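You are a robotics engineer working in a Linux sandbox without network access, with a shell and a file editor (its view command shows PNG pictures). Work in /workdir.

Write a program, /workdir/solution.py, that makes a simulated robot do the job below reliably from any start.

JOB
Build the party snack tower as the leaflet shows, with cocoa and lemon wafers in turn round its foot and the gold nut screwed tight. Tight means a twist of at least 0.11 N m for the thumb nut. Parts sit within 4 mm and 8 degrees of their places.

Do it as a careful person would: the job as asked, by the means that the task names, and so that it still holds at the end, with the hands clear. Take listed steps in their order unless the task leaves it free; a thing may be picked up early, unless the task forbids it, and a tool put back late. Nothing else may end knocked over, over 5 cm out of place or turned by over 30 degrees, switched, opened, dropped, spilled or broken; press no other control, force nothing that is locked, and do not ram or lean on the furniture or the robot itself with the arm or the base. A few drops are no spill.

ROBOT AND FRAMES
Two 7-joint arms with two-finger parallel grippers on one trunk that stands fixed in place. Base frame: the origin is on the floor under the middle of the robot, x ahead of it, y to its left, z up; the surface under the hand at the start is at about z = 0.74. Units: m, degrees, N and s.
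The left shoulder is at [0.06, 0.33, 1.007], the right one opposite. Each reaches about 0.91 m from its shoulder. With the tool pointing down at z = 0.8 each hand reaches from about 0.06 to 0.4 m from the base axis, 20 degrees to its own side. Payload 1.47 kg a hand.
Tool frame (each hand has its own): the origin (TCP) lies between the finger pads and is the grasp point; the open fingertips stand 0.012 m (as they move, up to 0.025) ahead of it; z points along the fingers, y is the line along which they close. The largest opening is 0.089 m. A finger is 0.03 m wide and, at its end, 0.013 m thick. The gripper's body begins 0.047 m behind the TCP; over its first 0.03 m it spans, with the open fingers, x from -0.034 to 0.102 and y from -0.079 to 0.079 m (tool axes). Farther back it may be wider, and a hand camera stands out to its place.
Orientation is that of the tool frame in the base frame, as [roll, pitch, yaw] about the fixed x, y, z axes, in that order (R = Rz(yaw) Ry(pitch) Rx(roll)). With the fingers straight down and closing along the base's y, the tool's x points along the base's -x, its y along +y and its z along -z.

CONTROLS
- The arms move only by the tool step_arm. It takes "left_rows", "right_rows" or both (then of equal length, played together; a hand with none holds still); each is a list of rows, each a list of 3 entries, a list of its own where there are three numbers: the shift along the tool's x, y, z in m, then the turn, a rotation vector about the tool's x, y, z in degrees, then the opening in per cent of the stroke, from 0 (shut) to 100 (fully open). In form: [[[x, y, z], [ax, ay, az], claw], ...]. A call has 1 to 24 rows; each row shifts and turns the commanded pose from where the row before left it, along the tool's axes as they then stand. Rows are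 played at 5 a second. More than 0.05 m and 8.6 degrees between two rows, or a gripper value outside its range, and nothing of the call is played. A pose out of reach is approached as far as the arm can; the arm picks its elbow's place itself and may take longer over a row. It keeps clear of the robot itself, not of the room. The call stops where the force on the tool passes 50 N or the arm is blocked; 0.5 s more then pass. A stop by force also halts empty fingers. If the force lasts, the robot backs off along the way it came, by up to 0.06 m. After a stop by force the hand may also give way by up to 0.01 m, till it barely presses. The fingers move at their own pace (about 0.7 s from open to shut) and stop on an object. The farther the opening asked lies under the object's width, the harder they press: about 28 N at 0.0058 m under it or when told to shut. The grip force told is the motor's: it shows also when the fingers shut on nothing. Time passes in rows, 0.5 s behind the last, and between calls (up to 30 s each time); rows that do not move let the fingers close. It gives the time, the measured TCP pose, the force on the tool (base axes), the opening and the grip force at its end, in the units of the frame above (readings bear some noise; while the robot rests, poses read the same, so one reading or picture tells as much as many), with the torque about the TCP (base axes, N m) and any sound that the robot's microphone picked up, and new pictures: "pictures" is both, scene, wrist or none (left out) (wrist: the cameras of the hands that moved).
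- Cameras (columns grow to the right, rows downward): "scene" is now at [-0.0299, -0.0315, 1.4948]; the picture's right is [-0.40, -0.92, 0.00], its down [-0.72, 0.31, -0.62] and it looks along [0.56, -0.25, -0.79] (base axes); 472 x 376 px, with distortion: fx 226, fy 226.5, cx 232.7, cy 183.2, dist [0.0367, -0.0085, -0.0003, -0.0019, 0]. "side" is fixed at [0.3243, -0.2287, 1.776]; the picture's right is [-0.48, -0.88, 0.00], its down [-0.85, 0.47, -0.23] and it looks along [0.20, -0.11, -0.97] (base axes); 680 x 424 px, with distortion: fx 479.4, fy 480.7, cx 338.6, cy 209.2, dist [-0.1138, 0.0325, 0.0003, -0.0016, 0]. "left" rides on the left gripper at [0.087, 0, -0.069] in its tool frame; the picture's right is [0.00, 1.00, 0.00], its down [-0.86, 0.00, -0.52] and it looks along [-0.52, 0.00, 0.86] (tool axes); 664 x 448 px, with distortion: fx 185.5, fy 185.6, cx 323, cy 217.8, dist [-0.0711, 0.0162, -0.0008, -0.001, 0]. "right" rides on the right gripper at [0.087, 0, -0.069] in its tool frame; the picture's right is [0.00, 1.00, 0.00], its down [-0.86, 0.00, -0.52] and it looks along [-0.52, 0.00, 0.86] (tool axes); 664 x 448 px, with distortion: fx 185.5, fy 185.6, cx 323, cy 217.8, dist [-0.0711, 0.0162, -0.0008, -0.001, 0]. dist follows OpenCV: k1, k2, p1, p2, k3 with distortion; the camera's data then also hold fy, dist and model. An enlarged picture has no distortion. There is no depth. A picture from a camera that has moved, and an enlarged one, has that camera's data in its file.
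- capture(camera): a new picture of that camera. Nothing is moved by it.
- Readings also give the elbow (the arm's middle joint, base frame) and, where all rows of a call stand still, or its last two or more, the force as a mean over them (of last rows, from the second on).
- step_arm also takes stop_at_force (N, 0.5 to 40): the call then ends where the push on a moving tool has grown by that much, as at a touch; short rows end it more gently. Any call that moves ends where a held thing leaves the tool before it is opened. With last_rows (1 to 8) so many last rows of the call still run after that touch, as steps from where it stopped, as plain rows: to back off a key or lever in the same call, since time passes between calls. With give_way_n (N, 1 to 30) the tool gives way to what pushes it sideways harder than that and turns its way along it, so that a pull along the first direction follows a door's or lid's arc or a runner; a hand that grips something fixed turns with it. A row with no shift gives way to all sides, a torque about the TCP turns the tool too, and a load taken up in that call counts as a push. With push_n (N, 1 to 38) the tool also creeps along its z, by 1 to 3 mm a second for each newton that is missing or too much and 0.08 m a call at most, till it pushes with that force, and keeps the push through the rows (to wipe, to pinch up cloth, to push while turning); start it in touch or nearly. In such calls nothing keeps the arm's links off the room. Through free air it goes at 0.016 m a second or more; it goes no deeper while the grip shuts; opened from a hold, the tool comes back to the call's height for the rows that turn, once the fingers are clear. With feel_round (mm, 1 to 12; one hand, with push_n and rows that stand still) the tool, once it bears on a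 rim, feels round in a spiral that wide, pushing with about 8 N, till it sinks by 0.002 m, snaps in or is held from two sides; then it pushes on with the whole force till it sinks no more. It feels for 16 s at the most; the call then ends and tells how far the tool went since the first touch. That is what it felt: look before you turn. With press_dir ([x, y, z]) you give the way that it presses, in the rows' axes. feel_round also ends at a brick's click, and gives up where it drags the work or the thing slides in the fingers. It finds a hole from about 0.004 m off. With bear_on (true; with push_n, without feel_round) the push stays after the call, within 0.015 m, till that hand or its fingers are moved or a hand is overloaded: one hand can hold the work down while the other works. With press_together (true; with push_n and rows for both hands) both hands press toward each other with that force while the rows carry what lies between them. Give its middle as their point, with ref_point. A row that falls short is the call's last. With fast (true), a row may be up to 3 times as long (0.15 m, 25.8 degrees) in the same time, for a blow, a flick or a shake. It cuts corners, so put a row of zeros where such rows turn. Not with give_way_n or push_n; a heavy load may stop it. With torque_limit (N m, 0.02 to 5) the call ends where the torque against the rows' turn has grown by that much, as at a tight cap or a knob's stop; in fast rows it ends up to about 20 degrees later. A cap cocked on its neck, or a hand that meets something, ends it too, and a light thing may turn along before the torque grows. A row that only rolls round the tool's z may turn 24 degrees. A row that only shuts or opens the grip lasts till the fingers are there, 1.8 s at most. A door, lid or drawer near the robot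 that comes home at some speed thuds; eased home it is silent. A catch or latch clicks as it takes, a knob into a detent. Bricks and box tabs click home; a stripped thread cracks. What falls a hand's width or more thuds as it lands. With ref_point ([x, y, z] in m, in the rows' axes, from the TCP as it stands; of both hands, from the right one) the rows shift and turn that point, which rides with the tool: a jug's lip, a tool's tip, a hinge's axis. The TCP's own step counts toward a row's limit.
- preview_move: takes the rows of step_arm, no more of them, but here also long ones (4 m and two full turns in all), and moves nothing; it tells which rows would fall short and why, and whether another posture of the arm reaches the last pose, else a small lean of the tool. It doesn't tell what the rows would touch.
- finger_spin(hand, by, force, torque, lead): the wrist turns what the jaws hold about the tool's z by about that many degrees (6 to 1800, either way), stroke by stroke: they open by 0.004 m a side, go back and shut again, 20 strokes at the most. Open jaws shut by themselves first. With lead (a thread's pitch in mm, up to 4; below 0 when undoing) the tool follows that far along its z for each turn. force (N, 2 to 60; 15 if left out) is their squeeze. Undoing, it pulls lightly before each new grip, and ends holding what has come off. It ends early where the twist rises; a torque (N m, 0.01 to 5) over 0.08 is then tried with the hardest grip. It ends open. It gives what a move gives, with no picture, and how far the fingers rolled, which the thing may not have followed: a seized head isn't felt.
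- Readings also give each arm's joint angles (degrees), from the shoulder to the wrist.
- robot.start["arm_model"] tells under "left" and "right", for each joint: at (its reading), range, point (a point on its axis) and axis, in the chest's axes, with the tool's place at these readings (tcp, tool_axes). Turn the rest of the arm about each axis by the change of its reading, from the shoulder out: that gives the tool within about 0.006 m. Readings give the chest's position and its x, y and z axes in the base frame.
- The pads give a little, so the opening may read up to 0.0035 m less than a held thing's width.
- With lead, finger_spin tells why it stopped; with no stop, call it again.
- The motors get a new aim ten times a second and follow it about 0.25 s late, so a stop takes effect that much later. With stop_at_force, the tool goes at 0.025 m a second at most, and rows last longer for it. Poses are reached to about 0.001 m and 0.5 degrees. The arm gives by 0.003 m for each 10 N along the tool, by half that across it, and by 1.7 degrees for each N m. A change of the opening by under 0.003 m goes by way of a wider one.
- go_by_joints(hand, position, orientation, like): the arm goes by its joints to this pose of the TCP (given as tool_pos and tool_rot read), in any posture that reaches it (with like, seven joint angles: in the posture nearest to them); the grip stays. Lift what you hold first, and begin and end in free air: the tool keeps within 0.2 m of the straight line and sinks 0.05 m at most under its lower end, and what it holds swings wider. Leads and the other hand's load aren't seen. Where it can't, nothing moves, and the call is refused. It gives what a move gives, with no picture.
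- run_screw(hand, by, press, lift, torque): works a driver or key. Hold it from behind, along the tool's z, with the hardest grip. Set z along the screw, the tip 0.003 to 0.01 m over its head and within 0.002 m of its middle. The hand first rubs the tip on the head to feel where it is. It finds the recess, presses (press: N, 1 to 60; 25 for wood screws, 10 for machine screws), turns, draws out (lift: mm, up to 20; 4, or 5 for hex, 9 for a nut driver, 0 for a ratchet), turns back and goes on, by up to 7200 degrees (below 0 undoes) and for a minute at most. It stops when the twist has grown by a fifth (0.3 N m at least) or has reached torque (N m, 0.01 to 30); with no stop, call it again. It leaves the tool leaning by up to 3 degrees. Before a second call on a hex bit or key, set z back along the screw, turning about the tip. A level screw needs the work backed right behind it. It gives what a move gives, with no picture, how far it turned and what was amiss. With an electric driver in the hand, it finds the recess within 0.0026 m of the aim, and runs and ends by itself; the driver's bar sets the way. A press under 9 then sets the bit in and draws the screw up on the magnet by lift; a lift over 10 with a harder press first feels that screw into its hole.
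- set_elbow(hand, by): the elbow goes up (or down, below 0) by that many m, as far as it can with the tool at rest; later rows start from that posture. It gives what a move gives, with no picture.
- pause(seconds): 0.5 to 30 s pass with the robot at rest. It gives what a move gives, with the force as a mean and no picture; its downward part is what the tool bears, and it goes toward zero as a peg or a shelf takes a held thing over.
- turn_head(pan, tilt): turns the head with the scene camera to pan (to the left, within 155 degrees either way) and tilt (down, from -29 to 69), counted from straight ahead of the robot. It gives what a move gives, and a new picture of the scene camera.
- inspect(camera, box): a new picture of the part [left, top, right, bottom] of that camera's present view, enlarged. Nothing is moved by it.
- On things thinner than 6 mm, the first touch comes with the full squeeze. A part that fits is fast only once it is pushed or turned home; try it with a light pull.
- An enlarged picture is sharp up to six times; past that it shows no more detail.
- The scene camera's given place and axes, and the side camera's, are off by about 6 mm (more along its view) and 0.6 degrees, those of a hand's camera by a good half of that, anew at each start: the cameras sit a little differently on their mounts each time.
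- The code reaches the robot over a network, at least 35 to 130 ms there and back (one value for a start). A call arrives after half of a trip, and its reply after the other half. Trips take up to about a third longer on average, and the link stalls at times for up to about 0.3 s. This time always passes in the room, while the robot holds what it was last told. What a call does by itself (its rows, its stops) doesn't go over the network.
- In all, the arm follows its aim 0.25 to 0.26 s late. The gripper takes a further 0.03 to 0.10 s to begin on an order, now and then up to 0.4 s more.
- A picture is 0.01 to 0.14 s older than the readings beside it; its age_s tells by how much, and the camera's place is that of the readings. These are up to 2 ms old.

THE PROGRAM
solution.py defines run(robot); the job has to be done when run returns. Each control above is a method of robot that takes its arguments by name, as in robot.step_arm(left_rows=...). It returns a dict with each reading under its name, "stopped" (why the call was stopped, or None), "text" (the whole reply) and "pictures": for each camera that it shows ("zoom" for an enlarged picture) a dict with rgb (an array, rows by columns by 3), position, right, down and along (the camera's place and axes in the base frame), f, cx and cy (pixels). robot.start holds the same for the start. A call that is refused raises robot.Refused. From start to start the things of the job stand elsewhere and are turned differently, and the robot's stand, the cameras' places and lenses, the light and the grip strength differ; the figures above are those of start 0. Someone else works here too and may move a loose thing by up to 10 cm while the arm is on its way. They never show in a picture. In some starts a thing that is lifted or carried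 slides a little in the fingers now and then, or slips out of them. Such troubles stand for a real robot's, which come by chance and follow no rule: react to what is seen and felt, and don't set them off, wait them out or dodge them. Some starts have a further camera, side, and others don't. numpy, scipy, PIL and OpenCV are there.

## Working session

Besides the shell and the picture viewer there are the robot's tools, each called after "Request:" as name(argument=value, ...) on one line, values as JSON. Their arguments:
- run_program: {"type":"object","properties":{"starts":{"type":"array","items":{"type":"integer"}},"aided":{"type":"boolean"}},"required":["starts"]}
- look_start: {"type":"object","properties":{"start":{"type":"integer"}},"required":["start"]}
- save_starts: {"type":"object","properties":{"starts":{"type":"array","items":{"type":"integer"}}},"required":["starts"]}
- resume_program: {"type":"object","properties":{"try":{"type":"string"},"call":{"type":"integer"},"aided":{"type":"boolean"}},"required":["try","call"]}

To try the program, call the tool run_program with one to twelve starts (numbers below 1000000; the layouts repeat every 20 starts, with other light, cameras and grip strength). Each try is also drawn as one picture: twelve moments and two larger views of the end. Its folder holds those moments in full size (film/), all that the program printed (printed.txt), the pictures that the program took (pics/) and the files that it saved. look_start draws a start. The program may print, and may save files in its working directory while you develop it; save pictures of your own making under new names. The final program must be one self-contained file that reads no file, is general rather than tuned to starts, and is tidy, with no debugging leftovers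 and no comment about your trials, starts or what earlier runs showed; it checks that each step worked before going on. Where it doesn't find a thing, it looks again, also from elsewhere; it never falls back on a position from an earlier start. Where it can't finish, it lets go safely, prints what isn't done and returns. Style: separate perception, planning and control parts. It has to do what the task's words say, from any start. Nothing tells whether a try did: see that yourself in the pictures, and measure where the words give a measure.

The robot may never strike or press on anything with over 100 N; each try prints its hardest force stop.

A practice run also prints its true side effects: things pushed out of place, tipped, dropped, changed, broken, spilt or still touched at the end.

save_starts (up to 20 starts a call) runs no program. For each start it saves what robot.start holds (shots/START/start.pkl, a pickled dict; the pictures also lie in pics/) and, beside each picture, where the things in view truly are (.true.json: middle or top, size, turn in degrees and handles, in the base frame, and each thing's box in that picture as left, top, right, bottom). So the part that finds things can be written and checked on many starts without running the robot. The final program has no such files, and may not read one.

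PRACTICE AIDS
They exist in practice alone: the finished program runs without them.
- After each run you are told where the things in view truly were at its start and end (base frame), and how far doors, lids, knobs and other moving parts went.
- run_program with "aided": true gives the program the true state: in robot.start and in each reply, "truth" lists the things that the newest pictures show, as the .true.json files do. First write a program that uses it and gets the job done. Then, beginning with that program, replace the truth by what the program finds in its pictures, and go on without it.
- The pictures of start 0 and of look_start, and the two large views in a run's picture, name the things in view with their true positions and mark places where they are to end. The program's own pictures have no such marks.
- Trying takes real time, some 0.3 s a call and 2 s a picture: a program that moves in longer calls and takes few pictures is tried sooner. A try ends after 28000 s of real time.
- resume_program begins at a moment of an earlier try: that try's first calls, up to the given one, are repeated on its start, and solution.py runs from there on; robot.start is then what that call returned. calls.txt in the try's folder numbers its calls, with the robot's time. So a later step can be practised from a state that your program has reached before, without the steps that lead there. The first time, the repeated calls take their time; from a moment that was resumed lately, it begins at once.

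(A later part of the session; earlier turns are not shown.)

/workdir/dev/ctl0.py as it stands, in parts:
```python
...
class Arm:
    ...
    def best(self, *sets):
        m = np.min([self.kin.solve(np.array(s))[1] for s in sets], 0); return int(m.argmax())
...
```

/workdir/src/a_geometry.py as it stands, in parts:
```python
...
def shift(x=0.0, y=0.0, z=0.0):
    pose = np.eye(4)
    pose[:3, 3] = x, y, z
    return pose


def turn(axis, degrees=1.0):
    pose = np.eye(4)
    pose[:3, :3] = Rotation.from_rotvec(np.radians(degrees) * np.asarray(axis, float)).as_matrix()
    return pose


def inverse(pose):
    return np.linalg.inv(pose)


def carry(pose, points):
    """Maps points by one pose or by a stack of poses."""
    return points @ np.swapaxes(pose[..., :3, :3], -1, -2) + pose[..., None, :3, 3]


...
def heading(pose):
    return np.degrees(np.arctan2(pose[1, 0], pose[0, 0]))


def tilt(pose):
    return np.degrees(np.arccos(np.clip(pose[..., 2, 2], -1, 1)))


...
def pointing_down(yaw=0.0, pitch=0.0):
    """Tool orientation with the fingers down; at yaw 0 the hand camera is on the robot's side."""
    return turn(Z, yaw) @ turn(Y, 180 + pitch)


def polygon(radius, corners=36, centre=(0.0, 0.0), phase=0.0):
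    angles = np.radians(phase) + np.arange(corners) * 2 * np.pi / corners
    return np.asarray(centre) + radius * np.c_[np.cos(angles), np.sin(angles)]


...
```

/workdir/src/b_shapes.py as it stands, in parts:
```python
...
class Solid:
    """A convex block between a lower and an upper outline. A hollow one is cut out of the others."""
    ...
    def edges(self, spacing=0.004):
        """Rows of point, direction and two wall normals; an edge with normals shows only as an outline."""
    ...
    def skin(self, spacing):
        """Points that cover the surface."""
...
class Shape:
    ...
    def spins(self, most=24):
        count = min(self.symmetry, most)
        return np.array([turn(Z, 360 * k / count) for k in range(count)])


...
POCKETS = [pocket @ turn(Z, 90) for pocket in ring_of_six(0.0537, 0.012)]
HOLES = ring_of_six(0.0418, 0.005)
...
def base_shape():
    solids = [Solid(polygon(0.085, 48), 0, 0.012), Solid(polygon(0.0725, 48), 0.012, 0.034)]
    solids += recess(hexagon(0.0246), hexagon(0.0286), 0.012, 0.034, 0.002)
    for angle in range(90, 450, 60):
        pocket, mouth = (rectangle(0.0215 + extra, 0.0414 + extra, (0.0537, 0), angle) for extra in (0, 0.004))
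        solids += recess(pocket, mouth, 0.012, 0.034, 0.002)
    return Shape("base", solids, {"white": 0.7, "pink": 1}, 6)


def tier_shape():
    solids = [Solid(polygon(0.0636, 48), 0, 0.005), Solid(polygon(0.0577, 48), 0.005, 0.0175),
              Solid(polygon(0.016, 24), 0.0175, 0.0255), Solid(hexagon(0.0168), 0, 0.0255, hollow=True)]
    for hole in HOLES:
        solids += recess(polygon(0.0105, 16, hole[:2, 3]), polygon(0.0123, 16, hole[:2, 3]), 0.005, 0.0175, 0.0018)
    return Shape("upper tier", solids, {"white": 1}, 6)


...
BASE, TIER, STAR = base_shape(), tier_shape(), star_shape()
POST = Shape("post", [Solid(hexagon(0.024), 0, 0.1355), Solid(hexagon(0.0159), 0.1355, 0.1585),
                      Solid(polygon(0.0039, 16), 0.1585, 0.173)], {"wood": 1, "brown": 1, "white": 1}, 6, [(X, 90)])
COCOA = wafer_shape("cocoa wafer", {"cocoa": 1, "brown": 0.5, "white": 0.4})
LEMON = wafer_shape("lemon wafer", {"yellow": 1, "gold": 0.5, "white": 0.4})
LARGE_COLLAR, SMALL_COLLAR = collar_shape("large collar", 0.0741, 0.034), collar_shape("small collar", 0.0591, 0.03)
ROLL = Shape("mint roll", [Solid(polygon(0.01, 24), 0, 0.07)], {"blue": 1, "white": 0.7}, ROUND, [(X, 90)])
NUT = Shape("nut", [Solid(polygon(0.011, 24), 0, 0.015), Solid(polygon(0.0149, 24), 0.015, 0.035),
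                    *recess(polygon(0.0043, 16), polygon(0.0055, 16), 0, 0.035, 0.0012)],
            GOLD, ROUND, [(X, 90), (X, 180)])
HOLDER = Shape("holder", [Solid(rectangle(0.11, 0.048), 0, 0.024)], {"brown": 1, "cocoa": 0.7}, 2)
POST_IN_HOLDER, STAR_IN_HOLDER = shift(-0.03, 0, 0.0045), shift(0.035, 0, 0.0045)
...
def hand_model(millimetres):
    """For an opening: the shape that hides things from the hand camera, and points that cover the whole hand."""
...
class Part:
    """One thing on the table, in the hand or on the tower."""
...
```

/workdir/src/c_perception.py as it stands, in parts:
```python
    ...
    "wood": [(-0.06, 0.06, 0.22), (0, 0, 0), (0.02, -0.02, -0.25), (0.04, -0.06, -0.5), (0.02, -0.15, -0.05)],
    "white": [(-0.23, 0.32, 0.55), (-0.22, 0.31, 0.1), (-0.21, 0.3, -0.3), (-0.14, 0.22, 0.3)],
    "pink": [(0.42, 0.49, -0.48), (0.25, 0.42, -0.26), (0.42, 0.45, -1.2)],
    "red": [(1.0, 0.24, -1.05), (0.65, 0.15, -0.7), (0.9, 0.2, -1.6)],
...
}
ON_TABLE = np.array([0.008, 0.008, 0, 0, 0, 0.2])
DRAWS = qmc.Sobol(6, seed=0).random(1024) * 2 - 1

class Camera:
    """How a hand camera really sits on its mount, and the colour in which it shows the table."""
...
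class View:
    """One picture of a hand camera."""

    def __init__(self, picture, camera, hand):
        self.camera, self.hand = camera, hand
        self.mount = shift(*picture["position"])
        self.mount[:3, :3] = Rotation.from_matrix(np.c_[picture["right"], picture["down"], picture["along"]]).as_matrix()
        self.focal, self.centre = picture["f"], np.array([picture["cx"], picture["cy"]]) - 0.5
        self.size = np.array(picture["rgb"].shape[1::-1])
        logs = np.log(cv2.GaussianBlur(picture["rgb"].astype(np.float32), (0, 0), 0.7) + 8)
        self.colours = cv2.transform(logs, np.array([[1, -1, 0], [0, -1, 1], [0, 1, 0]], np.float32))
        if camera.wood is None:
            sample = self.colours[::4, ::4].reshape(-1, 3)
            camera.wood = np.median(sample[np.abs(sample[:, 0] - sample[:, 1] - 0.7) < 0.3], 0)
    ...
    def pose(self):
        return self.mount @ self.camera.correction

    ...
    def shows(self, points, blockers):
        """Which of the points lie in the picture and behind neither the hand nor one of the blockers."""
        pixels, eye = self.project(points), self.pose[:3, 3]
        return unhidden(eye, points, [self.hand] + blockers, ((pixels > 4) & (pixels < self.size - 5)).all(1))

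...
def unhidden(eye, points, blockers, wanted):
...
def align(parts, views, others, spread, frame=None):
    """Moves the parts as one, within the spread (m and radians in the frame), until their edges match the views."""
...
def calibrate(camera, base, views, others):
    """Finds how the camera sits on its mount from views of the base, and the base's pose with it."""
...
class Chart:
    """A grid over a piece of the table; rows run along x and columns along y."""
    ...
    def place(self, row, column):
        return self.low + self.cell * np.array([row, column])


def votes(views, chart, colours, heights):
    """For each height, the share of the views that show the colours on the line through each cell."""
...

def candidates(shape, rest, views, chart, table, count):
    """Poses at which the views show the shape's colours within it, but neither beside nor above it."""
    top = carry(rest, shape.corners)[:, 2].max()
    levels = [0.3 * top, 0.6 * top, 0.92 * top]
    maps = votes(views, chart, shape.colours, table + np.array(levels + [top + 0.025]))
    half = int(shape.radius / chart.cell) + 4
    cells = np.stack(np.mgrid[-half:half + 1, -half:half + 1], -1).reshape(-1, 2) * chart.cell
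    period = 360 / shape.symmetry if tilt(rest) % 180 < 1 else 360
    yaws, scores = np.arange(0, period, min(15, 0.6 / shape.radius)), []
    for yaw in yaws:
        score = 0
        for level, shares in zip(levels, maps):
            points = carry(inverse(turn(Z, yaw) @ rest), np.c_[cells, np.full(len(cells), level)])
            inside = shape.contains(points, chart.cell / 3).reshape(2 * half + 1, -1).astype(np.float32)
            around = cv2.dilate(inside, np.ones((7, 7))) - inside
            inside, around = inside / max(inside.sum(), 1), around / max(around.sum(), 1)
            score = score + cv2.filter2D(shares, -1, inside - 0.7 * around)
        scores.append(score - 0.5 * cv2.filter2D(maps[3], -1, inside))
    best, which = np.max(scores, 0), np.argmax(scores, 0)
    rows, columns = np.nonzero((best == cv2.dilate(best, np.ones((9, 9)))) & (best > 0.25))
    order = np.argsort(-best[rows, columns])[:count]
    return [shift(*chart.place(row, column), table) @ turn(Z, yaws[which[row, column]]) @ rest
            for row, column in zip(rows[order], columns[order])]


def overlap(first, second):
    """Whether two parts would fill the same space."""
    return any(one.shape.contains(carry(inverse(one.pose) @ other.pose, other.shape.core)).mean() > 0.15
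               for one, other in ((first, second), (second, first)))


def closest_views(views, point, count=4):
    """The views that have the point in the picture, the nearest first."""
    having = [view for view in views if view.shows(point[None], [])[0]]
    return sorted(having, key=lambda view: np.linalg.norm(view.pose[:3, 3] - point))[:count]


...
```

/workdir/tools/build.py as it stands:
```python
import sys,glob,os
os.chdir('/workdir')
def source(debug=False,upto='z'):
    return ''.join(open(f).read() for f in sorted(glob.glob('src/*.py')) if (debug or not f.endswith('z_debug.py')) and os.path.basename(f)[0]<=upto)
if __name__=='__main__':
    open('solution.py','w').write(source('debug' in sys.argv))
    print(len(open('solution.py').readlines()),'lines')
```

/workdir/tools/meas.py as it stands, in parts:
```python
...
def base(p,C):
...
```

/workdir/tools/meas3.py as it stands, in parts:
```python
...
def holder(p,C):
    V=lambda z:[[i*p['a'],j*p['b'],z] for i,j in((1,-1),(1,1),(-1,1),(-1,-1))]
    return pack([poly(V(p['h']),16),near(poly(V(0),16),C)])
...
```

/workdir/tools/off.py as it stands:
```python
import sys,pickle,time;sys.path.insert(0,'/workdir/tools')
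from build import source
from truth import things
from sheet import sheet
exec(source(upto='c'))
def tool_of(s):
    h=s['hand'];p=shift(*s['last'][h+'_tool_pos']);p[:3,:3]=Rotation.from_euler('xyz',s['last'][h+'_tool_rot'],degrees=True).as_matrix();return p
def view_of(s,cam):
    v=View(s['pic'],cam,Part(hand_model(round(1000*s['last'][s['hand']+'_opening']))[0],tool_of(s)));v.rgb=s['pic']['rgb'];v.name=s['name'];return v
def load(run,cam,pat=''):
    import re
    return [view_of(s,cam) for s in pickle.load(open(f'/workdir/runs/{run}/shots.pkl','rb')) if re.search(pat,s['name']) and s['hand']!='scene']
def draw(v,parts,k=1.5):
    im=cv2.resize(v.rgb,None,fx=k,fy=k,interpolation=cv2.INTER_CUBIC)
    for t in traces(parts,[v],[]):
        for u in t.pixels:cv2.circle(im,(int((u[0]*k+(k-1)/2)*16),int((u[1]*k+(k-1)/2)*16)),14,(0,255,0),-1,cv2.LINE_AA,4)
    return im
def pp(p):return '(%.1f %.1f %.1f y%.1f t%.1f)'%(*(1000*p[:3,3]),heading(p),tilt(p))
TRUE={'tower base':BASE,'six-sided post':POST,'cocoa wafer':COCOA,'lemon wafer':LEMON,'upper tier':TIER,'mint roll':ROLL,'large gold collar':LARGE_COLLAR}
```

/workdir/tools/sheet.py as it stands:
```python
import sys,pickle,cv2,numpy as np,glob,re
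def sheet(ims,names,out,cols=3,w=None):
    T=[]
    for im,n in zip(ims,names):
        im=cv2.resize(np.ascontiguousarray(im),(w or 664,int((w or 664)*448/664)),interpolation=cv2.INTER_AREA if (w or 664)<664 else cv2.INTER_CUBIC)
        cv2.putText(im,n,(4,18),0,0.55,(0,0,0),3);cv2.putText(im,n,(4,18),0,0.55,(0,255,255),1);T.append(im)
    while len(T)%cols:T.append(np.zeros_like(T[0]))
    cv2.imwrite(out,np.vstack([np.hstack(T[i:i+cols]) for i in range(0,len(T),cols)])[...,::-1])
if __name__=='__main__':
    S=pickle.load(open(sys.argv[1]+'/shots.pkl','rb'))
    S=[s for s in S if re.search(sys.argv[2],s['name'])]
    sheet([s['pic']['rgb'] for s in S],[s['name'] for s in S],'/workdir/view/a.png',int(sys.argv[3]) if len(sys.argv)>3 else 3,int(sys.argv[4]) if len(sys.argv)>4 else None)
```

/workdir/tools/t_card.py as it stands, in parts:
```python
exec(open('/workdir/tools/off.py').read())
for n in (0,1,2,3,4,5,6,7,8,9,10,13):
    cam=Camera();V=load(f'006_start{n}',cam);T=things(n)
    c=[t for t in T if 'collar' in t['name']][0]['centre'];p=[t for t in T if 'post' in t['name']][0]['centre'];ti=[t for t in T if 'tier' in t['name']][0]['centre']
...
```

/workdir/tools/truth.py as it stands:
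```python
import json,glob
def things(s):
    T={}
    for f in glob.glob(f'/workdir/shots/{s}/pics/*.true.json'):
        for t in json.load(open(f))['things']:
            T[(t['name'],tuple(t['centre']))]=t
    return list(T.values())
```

```bash
cd /workdir && python3 - <<'E'
import re
s=open('src/b_shapes.py').read()
s=s.replace('{"cocoa": 1, "brown": 0.5, "white": 0.4}','{"cocoa": 1, "brown": 0.5, "card": 0.4, "white": 0.3}').replace('{"yellow": 1, "gold": 0.5, "white": 0.4}','{"yellow": 1, "gold": 0.5, "card": 0.4, "white": 0.3}')
s=s.replace('{"white": 0.7, "pink": 1}','{"white": 1, "card": 1, "pink": 1}').replace('solids, {"white": 1}, 6)','solids, {"white": 1, "card": 0.4}, 6)')
s=s.replace('''Solid(polygon(0.0039, 16), 0.1585, 0.173)], {"wood": 1, "brown": 1, "white": 1}, 6, [(X, 90)])''','''Solid(polygon(0.0039, 16), 0.1585, 0.173)], {"wood": 1, "brown": 1, "card": 1}, 6, [(X, 90)])''')
s=s.replace('{"blue": 1, "white": 0.7}','{"blue": 1, "white": 0.7, "card": 0.3}')
s+='''

class Slot:
    """A part's place in the base's frame, and how far above that place the part first meets the tower."""

    def __init__(self, shape, pose, depth, on_post):
        self.shape, self.pose, self.depth, self.on_post = shape, pose, depth, on_post


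def leaflet_steps():
    """The leaflet's steps in their order; the slots of one step may be filled in any order."""
    tier = shift(0, 0, 0.1475)
    return [[Slot(POST, shift(0, 0, 0.012), 0.022, True)],
            [Slot((COCOA, LEMON)[k % 2], pocket, 0.022, False) for k, pocket in enumerate(POCKETS)],
            [Slot(LARGE_COLLAR, shift(0, 0, 0.012), 0.173, False)],
            [Slot(TIER, tier, 0.0375, True)],
            [Slot(NUT, shift(0, 0, 0.173), 0.012, True)],
            [Slot(ROLL, tier @ hole, 0.0125, True) for hole in HOLES],
            [Slot(SMALL_COLLAR, tier @ shift(0, 0, 0.005), 0.07, True)],
            [Slot(STAR, shift(0, 0, 0.1917), 0.0163, True)]]
'''
open('src/b_shapes.py','w').write(s)

s=open('src/c_perception.py').read()
s=s.replace('''    "white": [(-0.23, 0.32, 0.55), (-0.22, 0.31, 0.1), (-0.21, 0.3, -0.3), (-0.14, 0.22, 0.3)],
''','''    "white": [(-0.22, 0.32, 0.6), (-0.22, 0.31, 0.35), (-0.22, 0.31, 0.1), (-0.21, 0.3, -0.3)],
    "card": [(-0.14, 0.22, 0.4), (-0.14, 0.22, 0.15)],
''')
s=s.replace('''ON_TABLE = np.array([0.008, 0.008, 0, 0, 0, 0.2])
''','''# How far a fit may shift (m) and turn (radians) a part from where it was expected.
ON_TABLE = np.array([0.008, 0.008, 0, 0, 0, 0.2])
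UNDER_TOWER = np.array([0.008, 0.008, 0.001, 0, 0, 0.12])
ON_POST = np.array([0, 0, 0.0005, 0.035, 0.035, 0.06])
IN_HAND = np.array([0.005, 0.0015, 0.005, 0.02, 0.12, 0.02])
UNSETTLED = np.array([0.004, 0.004, 0.004, 0.1, 0.1, 0.1])
SURE = 0.38
''')
s=s.replace('''    """One picture of a hand camera."""

    def __init__(self, picture, camera, hand):
        self.camera, self.hand = camera, hand
''','''    """One picture of a hand camera, with the hand and its load as they stood in it."""

    def __init__(self, picture, camera, hand):
        self.camera, self.hand, self.load = camera, hand, []
''')
s=s.replace('''        return unhidden(eye, points, [self.hand] + blockers, ((pixels > 4) & (pixels < self.size - 5)).all(1))''','''        inside = ((pixels > 4) & (pixels < self.size - 5)).all(1)
        return unhidden(eye, points, [self.hand] + self.load + blockers, inside)''')
s=s.replace('''    best, which = np.max(scores, 0), np.argmax(scores, 0)
    rows, columns = np.nonzero((best == cv2.dilate(best, np.ones((9, 9)))) & (best > 0.25))
    order = np.argsort(-best[rows, columns])[:count]
    return [shift(*chart.place(row, column), table) @ turn(Z, yaws[which[row, column]]) @ rest
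            for row, column in zip(rows[order], columns[order])]
''','''    which = np.argmax(scores, 0)
    return [shift(*chart.place(*cell), table) @ turn(Z, yaws[which[cell]]) @ rest
            for cell in peaks(np.max(scores, 0), count)]


def pink_rings(views, chart, table):
    """Poses at which the views show the pink flange of the base."""
    radii = np.hypot(*np.mgrid[-40:41, -40:41]) * chart.cell
    flange, around = (radii > 0.076) & (radii < 0.085), (radii > 0.09) & (radii < 0.1)
    shares = votes(views, chart, {"pink": 1}, [table + 0.012])[0]
    score = cv2.filter2D(shares, -1, flange / flange.sum() - around / around.sum())
    return [shift(*chart.place(*cell), table) for cell in peaks(score, 1)]
''')
s=s.replace('''def candidates(shape''','''def peaks(score, count):
    """The cells of the highest peaks."""
    rows, columns = np.nonzero((score == cv2.dilate(score, np.ones((9, 9)))) & (score > 0.25))
    return sorted(zip(rows, columns), key=lambda cell: -score[cell])[:count]


def candidates(shape''')
s+='''

class Tower:
    """The base and the slots filled so far. The post has play in its socket, and all that it bears leans with it."""

    def __init__(self, pose):
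        self.pose, self.lean, self.filled = pose, np.eye(4), []

    def place_of(self, slot):
        return self.pose @ (self.lean if slot.on_post else np.eye(4)) @ slot.pose

    def group(self, on_post):
        parts = [Part(slot.shape, self.place_of(slot)) for slot in self.filled if slot.on_post == on_post]
        return parts if on_post else [Part(BASE, self.pose)] + parts

    @property
    def parts(self):
        return self.group(False) + self.group(True)

    def follow(self, views, others):
        """Fits the tower to the views from where it was last seen; tells how well they show it."""
        foot = self.group(False)
        align(foot, views, others + self.group(True), UNDER_TOWER, self.pose)
        self.pose, self.lean = foot[0].pose, np.eye(4)
        crown = self.group(True)
        if crown:
            post = crown[0].pose
            align(crown, views, others + foot, ON_POST, post)
            self.lean = inverse(self.pose) @ crown[0].pose @ inverse(post) @ self.pose
        return self.agreement(views, others)

    def agreement(self, views, others):
        parts = self.parts
        scores = [agreement(part, views, parts + others) for part in parts]
        weights = [0 if score is None else part.shape.radius ** 2 for part, score in zip(parts, scores)]
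        return np.dot([score or 0 for score in scores], weights) / max(sum(weights), 1e-9)

    def search(self, views, chart, table, others):
        """Finds the tower anywhere on the chart; tells whether it did."""
        before = self.pose
        for ring in pink_rings(views, chart, table):
            near, fits = closest_views(views, ring[:3, 3], 3), []
            for yaw in range(-24, 25, 12):
                self.pose = ring @ turn(Z, heading(before) + yaw)
                fits.append((self.follow(near, others), self.pose))
            found = max(fits, key=lambda fit: fit[0])[1]
            fits = []
            for spin in BASE.spins() if self.filled else [np.eye(4)]:
                self.pose, self.lean = found @ spin, np.eye(4)
                fits.append((self.agreement(near, others) + 0.01 * np.trace(spin), self.pose))
            self.pose = max(fits, key=lambda fit: fit[0])[1]
            if self.follow(near, others) > SURE:
                return True
        self.pose, self.lean = before, np.eye(4)
        return False


class Scene:
    """What is known of the table: the tower, the loose parts, the bare wood and what stands behind it all."""

    def __init__(self):
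        self.chart, self.table = Chart((0.1, -0.9), (1.1, 0.35), 0.003), 0.74
        self.tower, self.loose = Tower(np.eye(4)), []
        self.bare, self.backdrop = np.zeros(self.chart.size, bool), np.zeros(self.chart.size, np.float32)

    def parts(self, but=None):
        return self.tower.parts + [part for part in self.loose if part is not but]

    def having(self, shape):
        return [part for part in self.loose if part.shape is shape]

    def follow_tower(self, views):
        self.tower.pose[2, 3] = self.table
        return (self.tower.follow(views, self.loose) > SURE
                or self.tower.search(views, self.chart, self.table, self.loose))

    def follow(self, part, views):
        """Fits a loose part to the views from where it was last seen; tells how well they show it, if they can."""
        near, others = closest_views(views, part.middle), self.parts(but=part)
        trial = Part(part.shape, part.pose)
        align([trial], near, others, 0.5 * ON_TABLE)
        score = agreement(trial, near, others)
        if score is not None and score > SURE:
            part.pose = trial.pose
        return score

    def guesses(self, shape, rest, views, count):
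        if shape in (POST, STAR) and tilt(rest) < 1:
            seat = POST_IN_HOLDER if shape is POST else STAR_IN_HOLDER
            return [holder.pose @ spin @ seat @ turn(Z, yaw) for holder in self.having(HOLDER)
                    for spin in HOLDER.spins() for yaw in range(0, 360 // shape.symmetry, 20)]
        return candidates(shape, rest, views, self.chart, self.table, count + 4)

    def take_stock(self, views, wanted):
        """Checks the known parts and seeks the missing ones of the wanted shapes; gives the shapes still missing."""
        for part in list(self.loose):
            score = self.follow(part, views)
            if score is not None and score < SURE:
                self.loose.remove(part)
        for index, shape in itertools.product(range(3), dict.fromkeys(wanted)):
            if index < len(shape.rests) and len(self.having(shape)) < wanted.count(shape):
                poses = self.guesses(shape, shape.rests[index], views, wanted.count(shape))
                for score, part in fit_guesses(shape, poses, views, self.parts()):
                    if (score > SURE and len(self.having(shape)) < wanted.count(shape)
                            and not any(overlap(part, other) for other in self.loose)):
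                        self.loose.append(part)
        return [shape for shape in dict.fromkeys(wanted) if len(self.having(shape)) < wanted.count(shape)]

    def map_table(self, views):
        """Marks the bare wood, and the heights of the leaning leaflets and of the wall behind the table."""
        wood, white = (votes(views, self.chart, {name: 1}, [self.table])[0] for name in ("wood", "white"))
        self.bare = cv2.morphologyEx(np.uint8(wood > 0.45), cv2.MORPH_OPEN, np.ones((3, 3))) > 0
        xs = self.chart.low[0] + self.chart.cell * np.arange(self.chart.size[0])
        paper = np.uint8(white > 0.55) * (xs > self.tower.pose[0, 3] + 0.1)[:, None]
        for tier in self.having(TIER):
            row, column = self.chart.index(tier.middle)
            cv2.circle(paper, (int(column), int(row)), int(0.068 / self.chart.cell), 0, -1)
        paper = cv2.morphologyEx(paper, cv2.MORPH_OPEN, np.ones((9, 9)))
        behind = np.maximum.accumulate(cv2.morphologyEx(paper, cv2.MORPH_CLOSE, np.ones((1, 31))), 0)
        self.backdrop = np.minimum(2.1 * self.chart.cell * np.cumsum(behind, 0), 0.36).astype(np.float32)
        self.backdrop[np.flatnonzero(self.bare.sum(1) > 15).max() + 3:] = 1.0
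'''
open('src/c_perception.py','w').write(s)
E
cat > tools/t_det.py <<'E'
exec(open('/workdir/tools/off.py').read())
_fg=fit_guesses;LOG=[]
def fit_guesses(shape,*a,**k):
    f=_fg(shape,*a,**k);LOG.append('%s %s'%(shape.name.split()[0],' '.join('%d'%(100*x) for x,_ in f[:8])));return f
WANT=[TIER,LARGE_COLLAR,SMALL_COLLAR,HOLDER]+[LEMON]*3+[COCOA]*3+[ROLL]*6+[NUT,STAR,POST]
ims=[]
for n in map(int,sys.argv[1:]):
    cam=Camera();V=load(f'006_start{n}',cam);T=things(n);S=Scene();LOG.clear()
    t=time.time();ok=S.tower.search(V,S.chart,S.table,[]);base=Part(BASE,S.tower.pose);t1=time.time()
    calibrate(cam,base,closest_views(V,base.middle,6),[]);S.tower.pose=base.pose;S.table=base.pose[2,3];t2=time.time()
    miss=S.take_stock(V,WANT);t3=time.time();S.map_table(V)
    err=[min(np.hypot(*(p.middle-x['centre'])[:2])*1000 for p in S.parts() if TRUE[x['name']] is p.shape) if any(TRUE[x['name']] is p.shape for p in S.parts()) else -1 for x in T]
    print(n,ok,'z%.4f'%S.table,'t %.0f %.0f %.0f'%(t1-t,t2-t1,t3-t2),[m.name for m in miss],'err mean %.1f max %.1f'%(np.mean(err),max(err)),'|'.join(LOG))
    pickle.dump((cam.correction,S.tower.pose,[(p.shape.name,p.pose) for p in S.loose],S.bare,S.backdrop),open(f'/workdir/view/det{n}.pkl','wb'))
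    im=np.dstack([S.backdrop.clip(0,.4)*600,S.bare*120,S.bare*0]).astype(np.uint8).copy()
    for p in S.parts():
        r,c=S.chart.index(carry(p.pose,p.shape.edges[:,:3]));im[r,c]=255
    ims.append(im[::-1,::-1]);np.save(f'/workdir/view/map{n}.npy',im[::-1,::-1])
E
export OMP_NUM_THREADS=1; (timeout 550 python3 tools/t_det.py 0 1 2 3 4 5 > /tmp/a.txt 2>&1 &) ; timeout 550 python3 tools/t_det.py 6 7 8 9 10 13 > /tmp/b.txt 2>&1; sleep 8; cat /tmp/a.txt /tmp/b.txt
```

```text
0 True z0.7457 t 3 2 13 [] err mean 5.7 max 6.5 upper 63 12 11 10 9|large 78 11 9 9 3|small 78 7 6 3 3|holder 67 46 15 14 12|lemon 67 65 63 25 23 16 14|cocoa 75 75 67 23 20 11|mint 65 65 65 64 61 61 30 9|nut 70 36 18 15|star 58 35 31 29 29 27 27 26|post 64 64 64
1 True z0.7364 t 3 1 12 [] err mean 2.3 max 3.7 upper 58 12 10 6 0|large 65 8 8 7 4|small 65 6 6 5 3|holder 58 20 13 13 13|lemon 68 66 62 20 17 13 0|cocoa 67 67 50 24 23 20|mint 69 68 65 62 62 57 29 20|nut 65 25 23 18 17|star 65 40 35 34 33 31 31 29|post 52 51 51
2 True z0.7437 t 2 1 11 [] err mean 3.2 max 4.7 upper 52 11 5 4 3|large 53 9 8 5 1|small 54 5 4 4|holder 41 19 16 9 9|lemon 58 58 38 29 28 20 17|cocoa 65 64 58|mint 64 63 62 61 59 59 29 27|nut 59 24 18 17 13|star 59 29 27 25 21 21 20 20|post 48 48 47
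3 True z0.7390 t 3 1 12 [] err mean 14.0 max 14.4 upper 54 11 10 3 2|large 60 10 10 8 6|small 62 6 4 3|holder 47 18 16 11 6|lemon 66 65 59 18 16 8 6|cocoa 62 61 57 18 11|mint 65 65 63 62 61 58 29 18|nut 63 28 24 17 13|star 71 38 32 27 26 24 24 23|post 53 53 53
4 True z0.7376 t 3 1 11 [] err mean 6.4 max 7.3 upper 51 10 8 7 0|large 56 9 8 7 7|small 58 8 6 5 4|holder 46 24 10 9 9|lemon 69 66 63 20 14 12 12|cocoa 71 60 60 23 20 15|mint 67 65 65 64 58 57 18 15|nut 60 18 17 15 13|star 63 60 34 33 28 28 26 25|post 53 53 53
5 True z0.7400 t 2 1 20 ['upper tier', 'holder', 'lemon wafer', 'star'] err mean 52.3 max 532.6 upper 30 7 3 0 0|large 51 10 8 8 7|small 50 7 5 3|holder 37 17 15 15 9|lemon 67 65 37 18 15 8 0|cocoa 54 54 54 27 16 16 14|mint 62 60 59 59 59 59 26 14|nut 51 23 21 16 15|star |post |lemon 18 10 0|star 2|post 43 31 30 30 29|lemon 33
6 True z0.7550 t 3 1 23 ['upper tier', 'large collar', 'small collar', 'holder', 'lemon wafer', 'cocoa wafer', 'mint roll', 'nut', 'star', 'post'] err mean 75.4 max 348.8 upper 19 16 14 13 0|large 3 0 0 0 0|small 0 0 0 0 0|holder 0 0 0 0 0|lemon 65 24 0 0 0 0 0|cocoa 72 0 0 0 0 0 0|mint 0 0 0 0 0 0 0 0|nut 0 0 0 0 0|star |post |lemon 29 0 0 0 0 0|cocoa 0 0 0 0 0 0|mint 24 21 20 0 0 0 0 0|nut 0 0 0 0 0|star 35 0 0|post 17 15 15 11 10|lemon 20 0 0 0 0 0|cocoa 0 0 0 0 0|nut 16 0 0 0 0
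7 True z0.7082 t 3 1 24 ['upper tier', 'large collar', 'small collar', 'holder', 'lemon wafer', 'cocoa wafer', 'star', 'post'] err mean 54.3 max 364.5 upper 12 11 9 4 0|large 18 14|small 16 5|holder 34 11 11 9 9|lemon 39 30 30 22 21 17 13|cocoa 45 35 30 30 18 9|mint 53 47 46 42 42 39 32 32|nut 38 34 18 5|star |post |lemon 19 13 9 7 6 5|cocoa 31 20 17 16 15 11|star 6 0 0|post 30 25 24 21|lemon 27 21 16 12 11 9|cocoa 28 24 23 18 15 10
8 True z0.7354 t 3 1 12 [] err mean 3.5 max 4.2 upper 60 11 10 9 3|large 70 13 10 8 5|small 72 6 6 5 4|holder 54 12 11 10 7|lemon 71 70 69 21 18 14 0|cocoa 74 68 67 26 19|mint 66 66 65 65 65 62 27 21|nut 67 28 23 13|star 69 69 36 33 32 32 29 28|post 60 60 59
9 True z0.7461 t 2 1 19 ['holder', 'lemon wafer', 'star'] err mean 39.1 max 406.5 upper 62 5 4 2 0|large 69 16 8 7|small 68 8 4 4 3|holder 20 18 10 9 6|lemon 61 49 35 31 15 12 8|cocoa 70 67 64 27 10|mint 68 68 66 62 61 59 30 18|nut 66 29 16 10|star |post |lemon 20 19 7|star 12 8 0 0 0|post 39 29 27 27 26|lemon 20
10 True z0.7350 t 3 2 9 [] err mean 12.2 max 13.1 upper 49 12 5 4 3|large 53 8 7 4|small 53 7 6 6 4|holder 48 10 9 8 6|lemon 64 60 60 31 20 16 0|cocoa 64 61 50 20|mint 65 64 62 58 55 55 25 20|nut 53 18 17 13 12|star 58 57 31 27 25 23 21 19|post 50 50 50
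13 True z0.7373 t 2 1 8 [] err mean 5.9 max 6.8 upper 56 16 6 3 0|large 60 7 7 5|small 60 5 4 3|holder 44 27 16 11 10|lemon 64 63 60 12 12 11 9|cocoa 71 60 50 13|mint 66 66 65 64 63 59 12 9|nut 60 23 10 9|star 63 29 28 28 26 25 25 24|post 54 54 34
```

```bash
cd /workdir && export OMP_NUM_THREADS=1 && cat > tools/t_col.py <<'E'
exec(open('/workdir/tools/off.py').read())
from scipy.spatial import cKDTree
obs=np.vstack([carry(p,COCOA.solids[0].skin(0.0007)) for p in POCKETS]+[carry(shift(0,0,.012),s.skin(0.001)) for s in POST.solids])
obs=obs[obs[:,2]>0.05];tree=cKDTree(obs)
hs=hand_model(3)[0];skin=np.vstack([s.skin(0.002) for s in hs.solids]+[hand_model(3)[1]])
for pitch in (16,19,22,26):
  for depth in (0.006,0.008):
    G=shift(0,0.0751,0.034-depth)@pointing_down(180,pitch)@shift(0,0,-0.025)
    out=[]
    for off in (0.001,0.003):
        best=(9,0)
        for back in np.arange(0.0,0.05,0.005):
            p=carry(G,np.array([[0,0,0.025-back]]))[0];phi=np.degrees(np.arctan2(p[1],p[0]))
            for h in np.arange(0.07,0.02,-0.001):
                W=carry(turn(Z,-phi)@shift(0,off,h)@G,skin);W=W[(np.hypot(W[:,0],W[:,1])<0.07)&(W[:,2]<0.19)]
                d=tree.query(W,distance_upper_bound=0.002)[0].min()
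                if d<0.0006:break
            best=min(best,(round(h+0.001,3),round(back,3)))
            if pitch==19 and depth==0.008:out.append('%d:%d'%(back*1000,h*1000+1))
        out.append(str(tuple(map(float,best))))
    print(pitch,depth,' '.join(out),flush=True)
E
timeout 560 python3 tools/t_col.py
```

```text
16 0.006 (0.051, 0.02) (0.051, 0.015)
16 0.008 (0.053, 0.02) (0.053, 0.015)
19 0.006 (0.056, 0.015) (0.047, 0.02)
19 0.008 0:71 5:67 10:62 15:57 20:69 25:69 30:70 35:70 40:71 45:71 (0.058, 0.015) 0:68 5:64 10:58 15:54 20:48 25:69 30:69 35:70 40:70 45:71 (0.049, 0.02)
22 0.006 (0.058, 0.015) (0.05, 0.02)
22 0.008 (0.06, 0.015) (0.052, 0.02)
26 0.006 (0.06, 0.015) (0.043, 0.02)
26 0.008 (0.062, 0.015) (0.045, 0.02)
```

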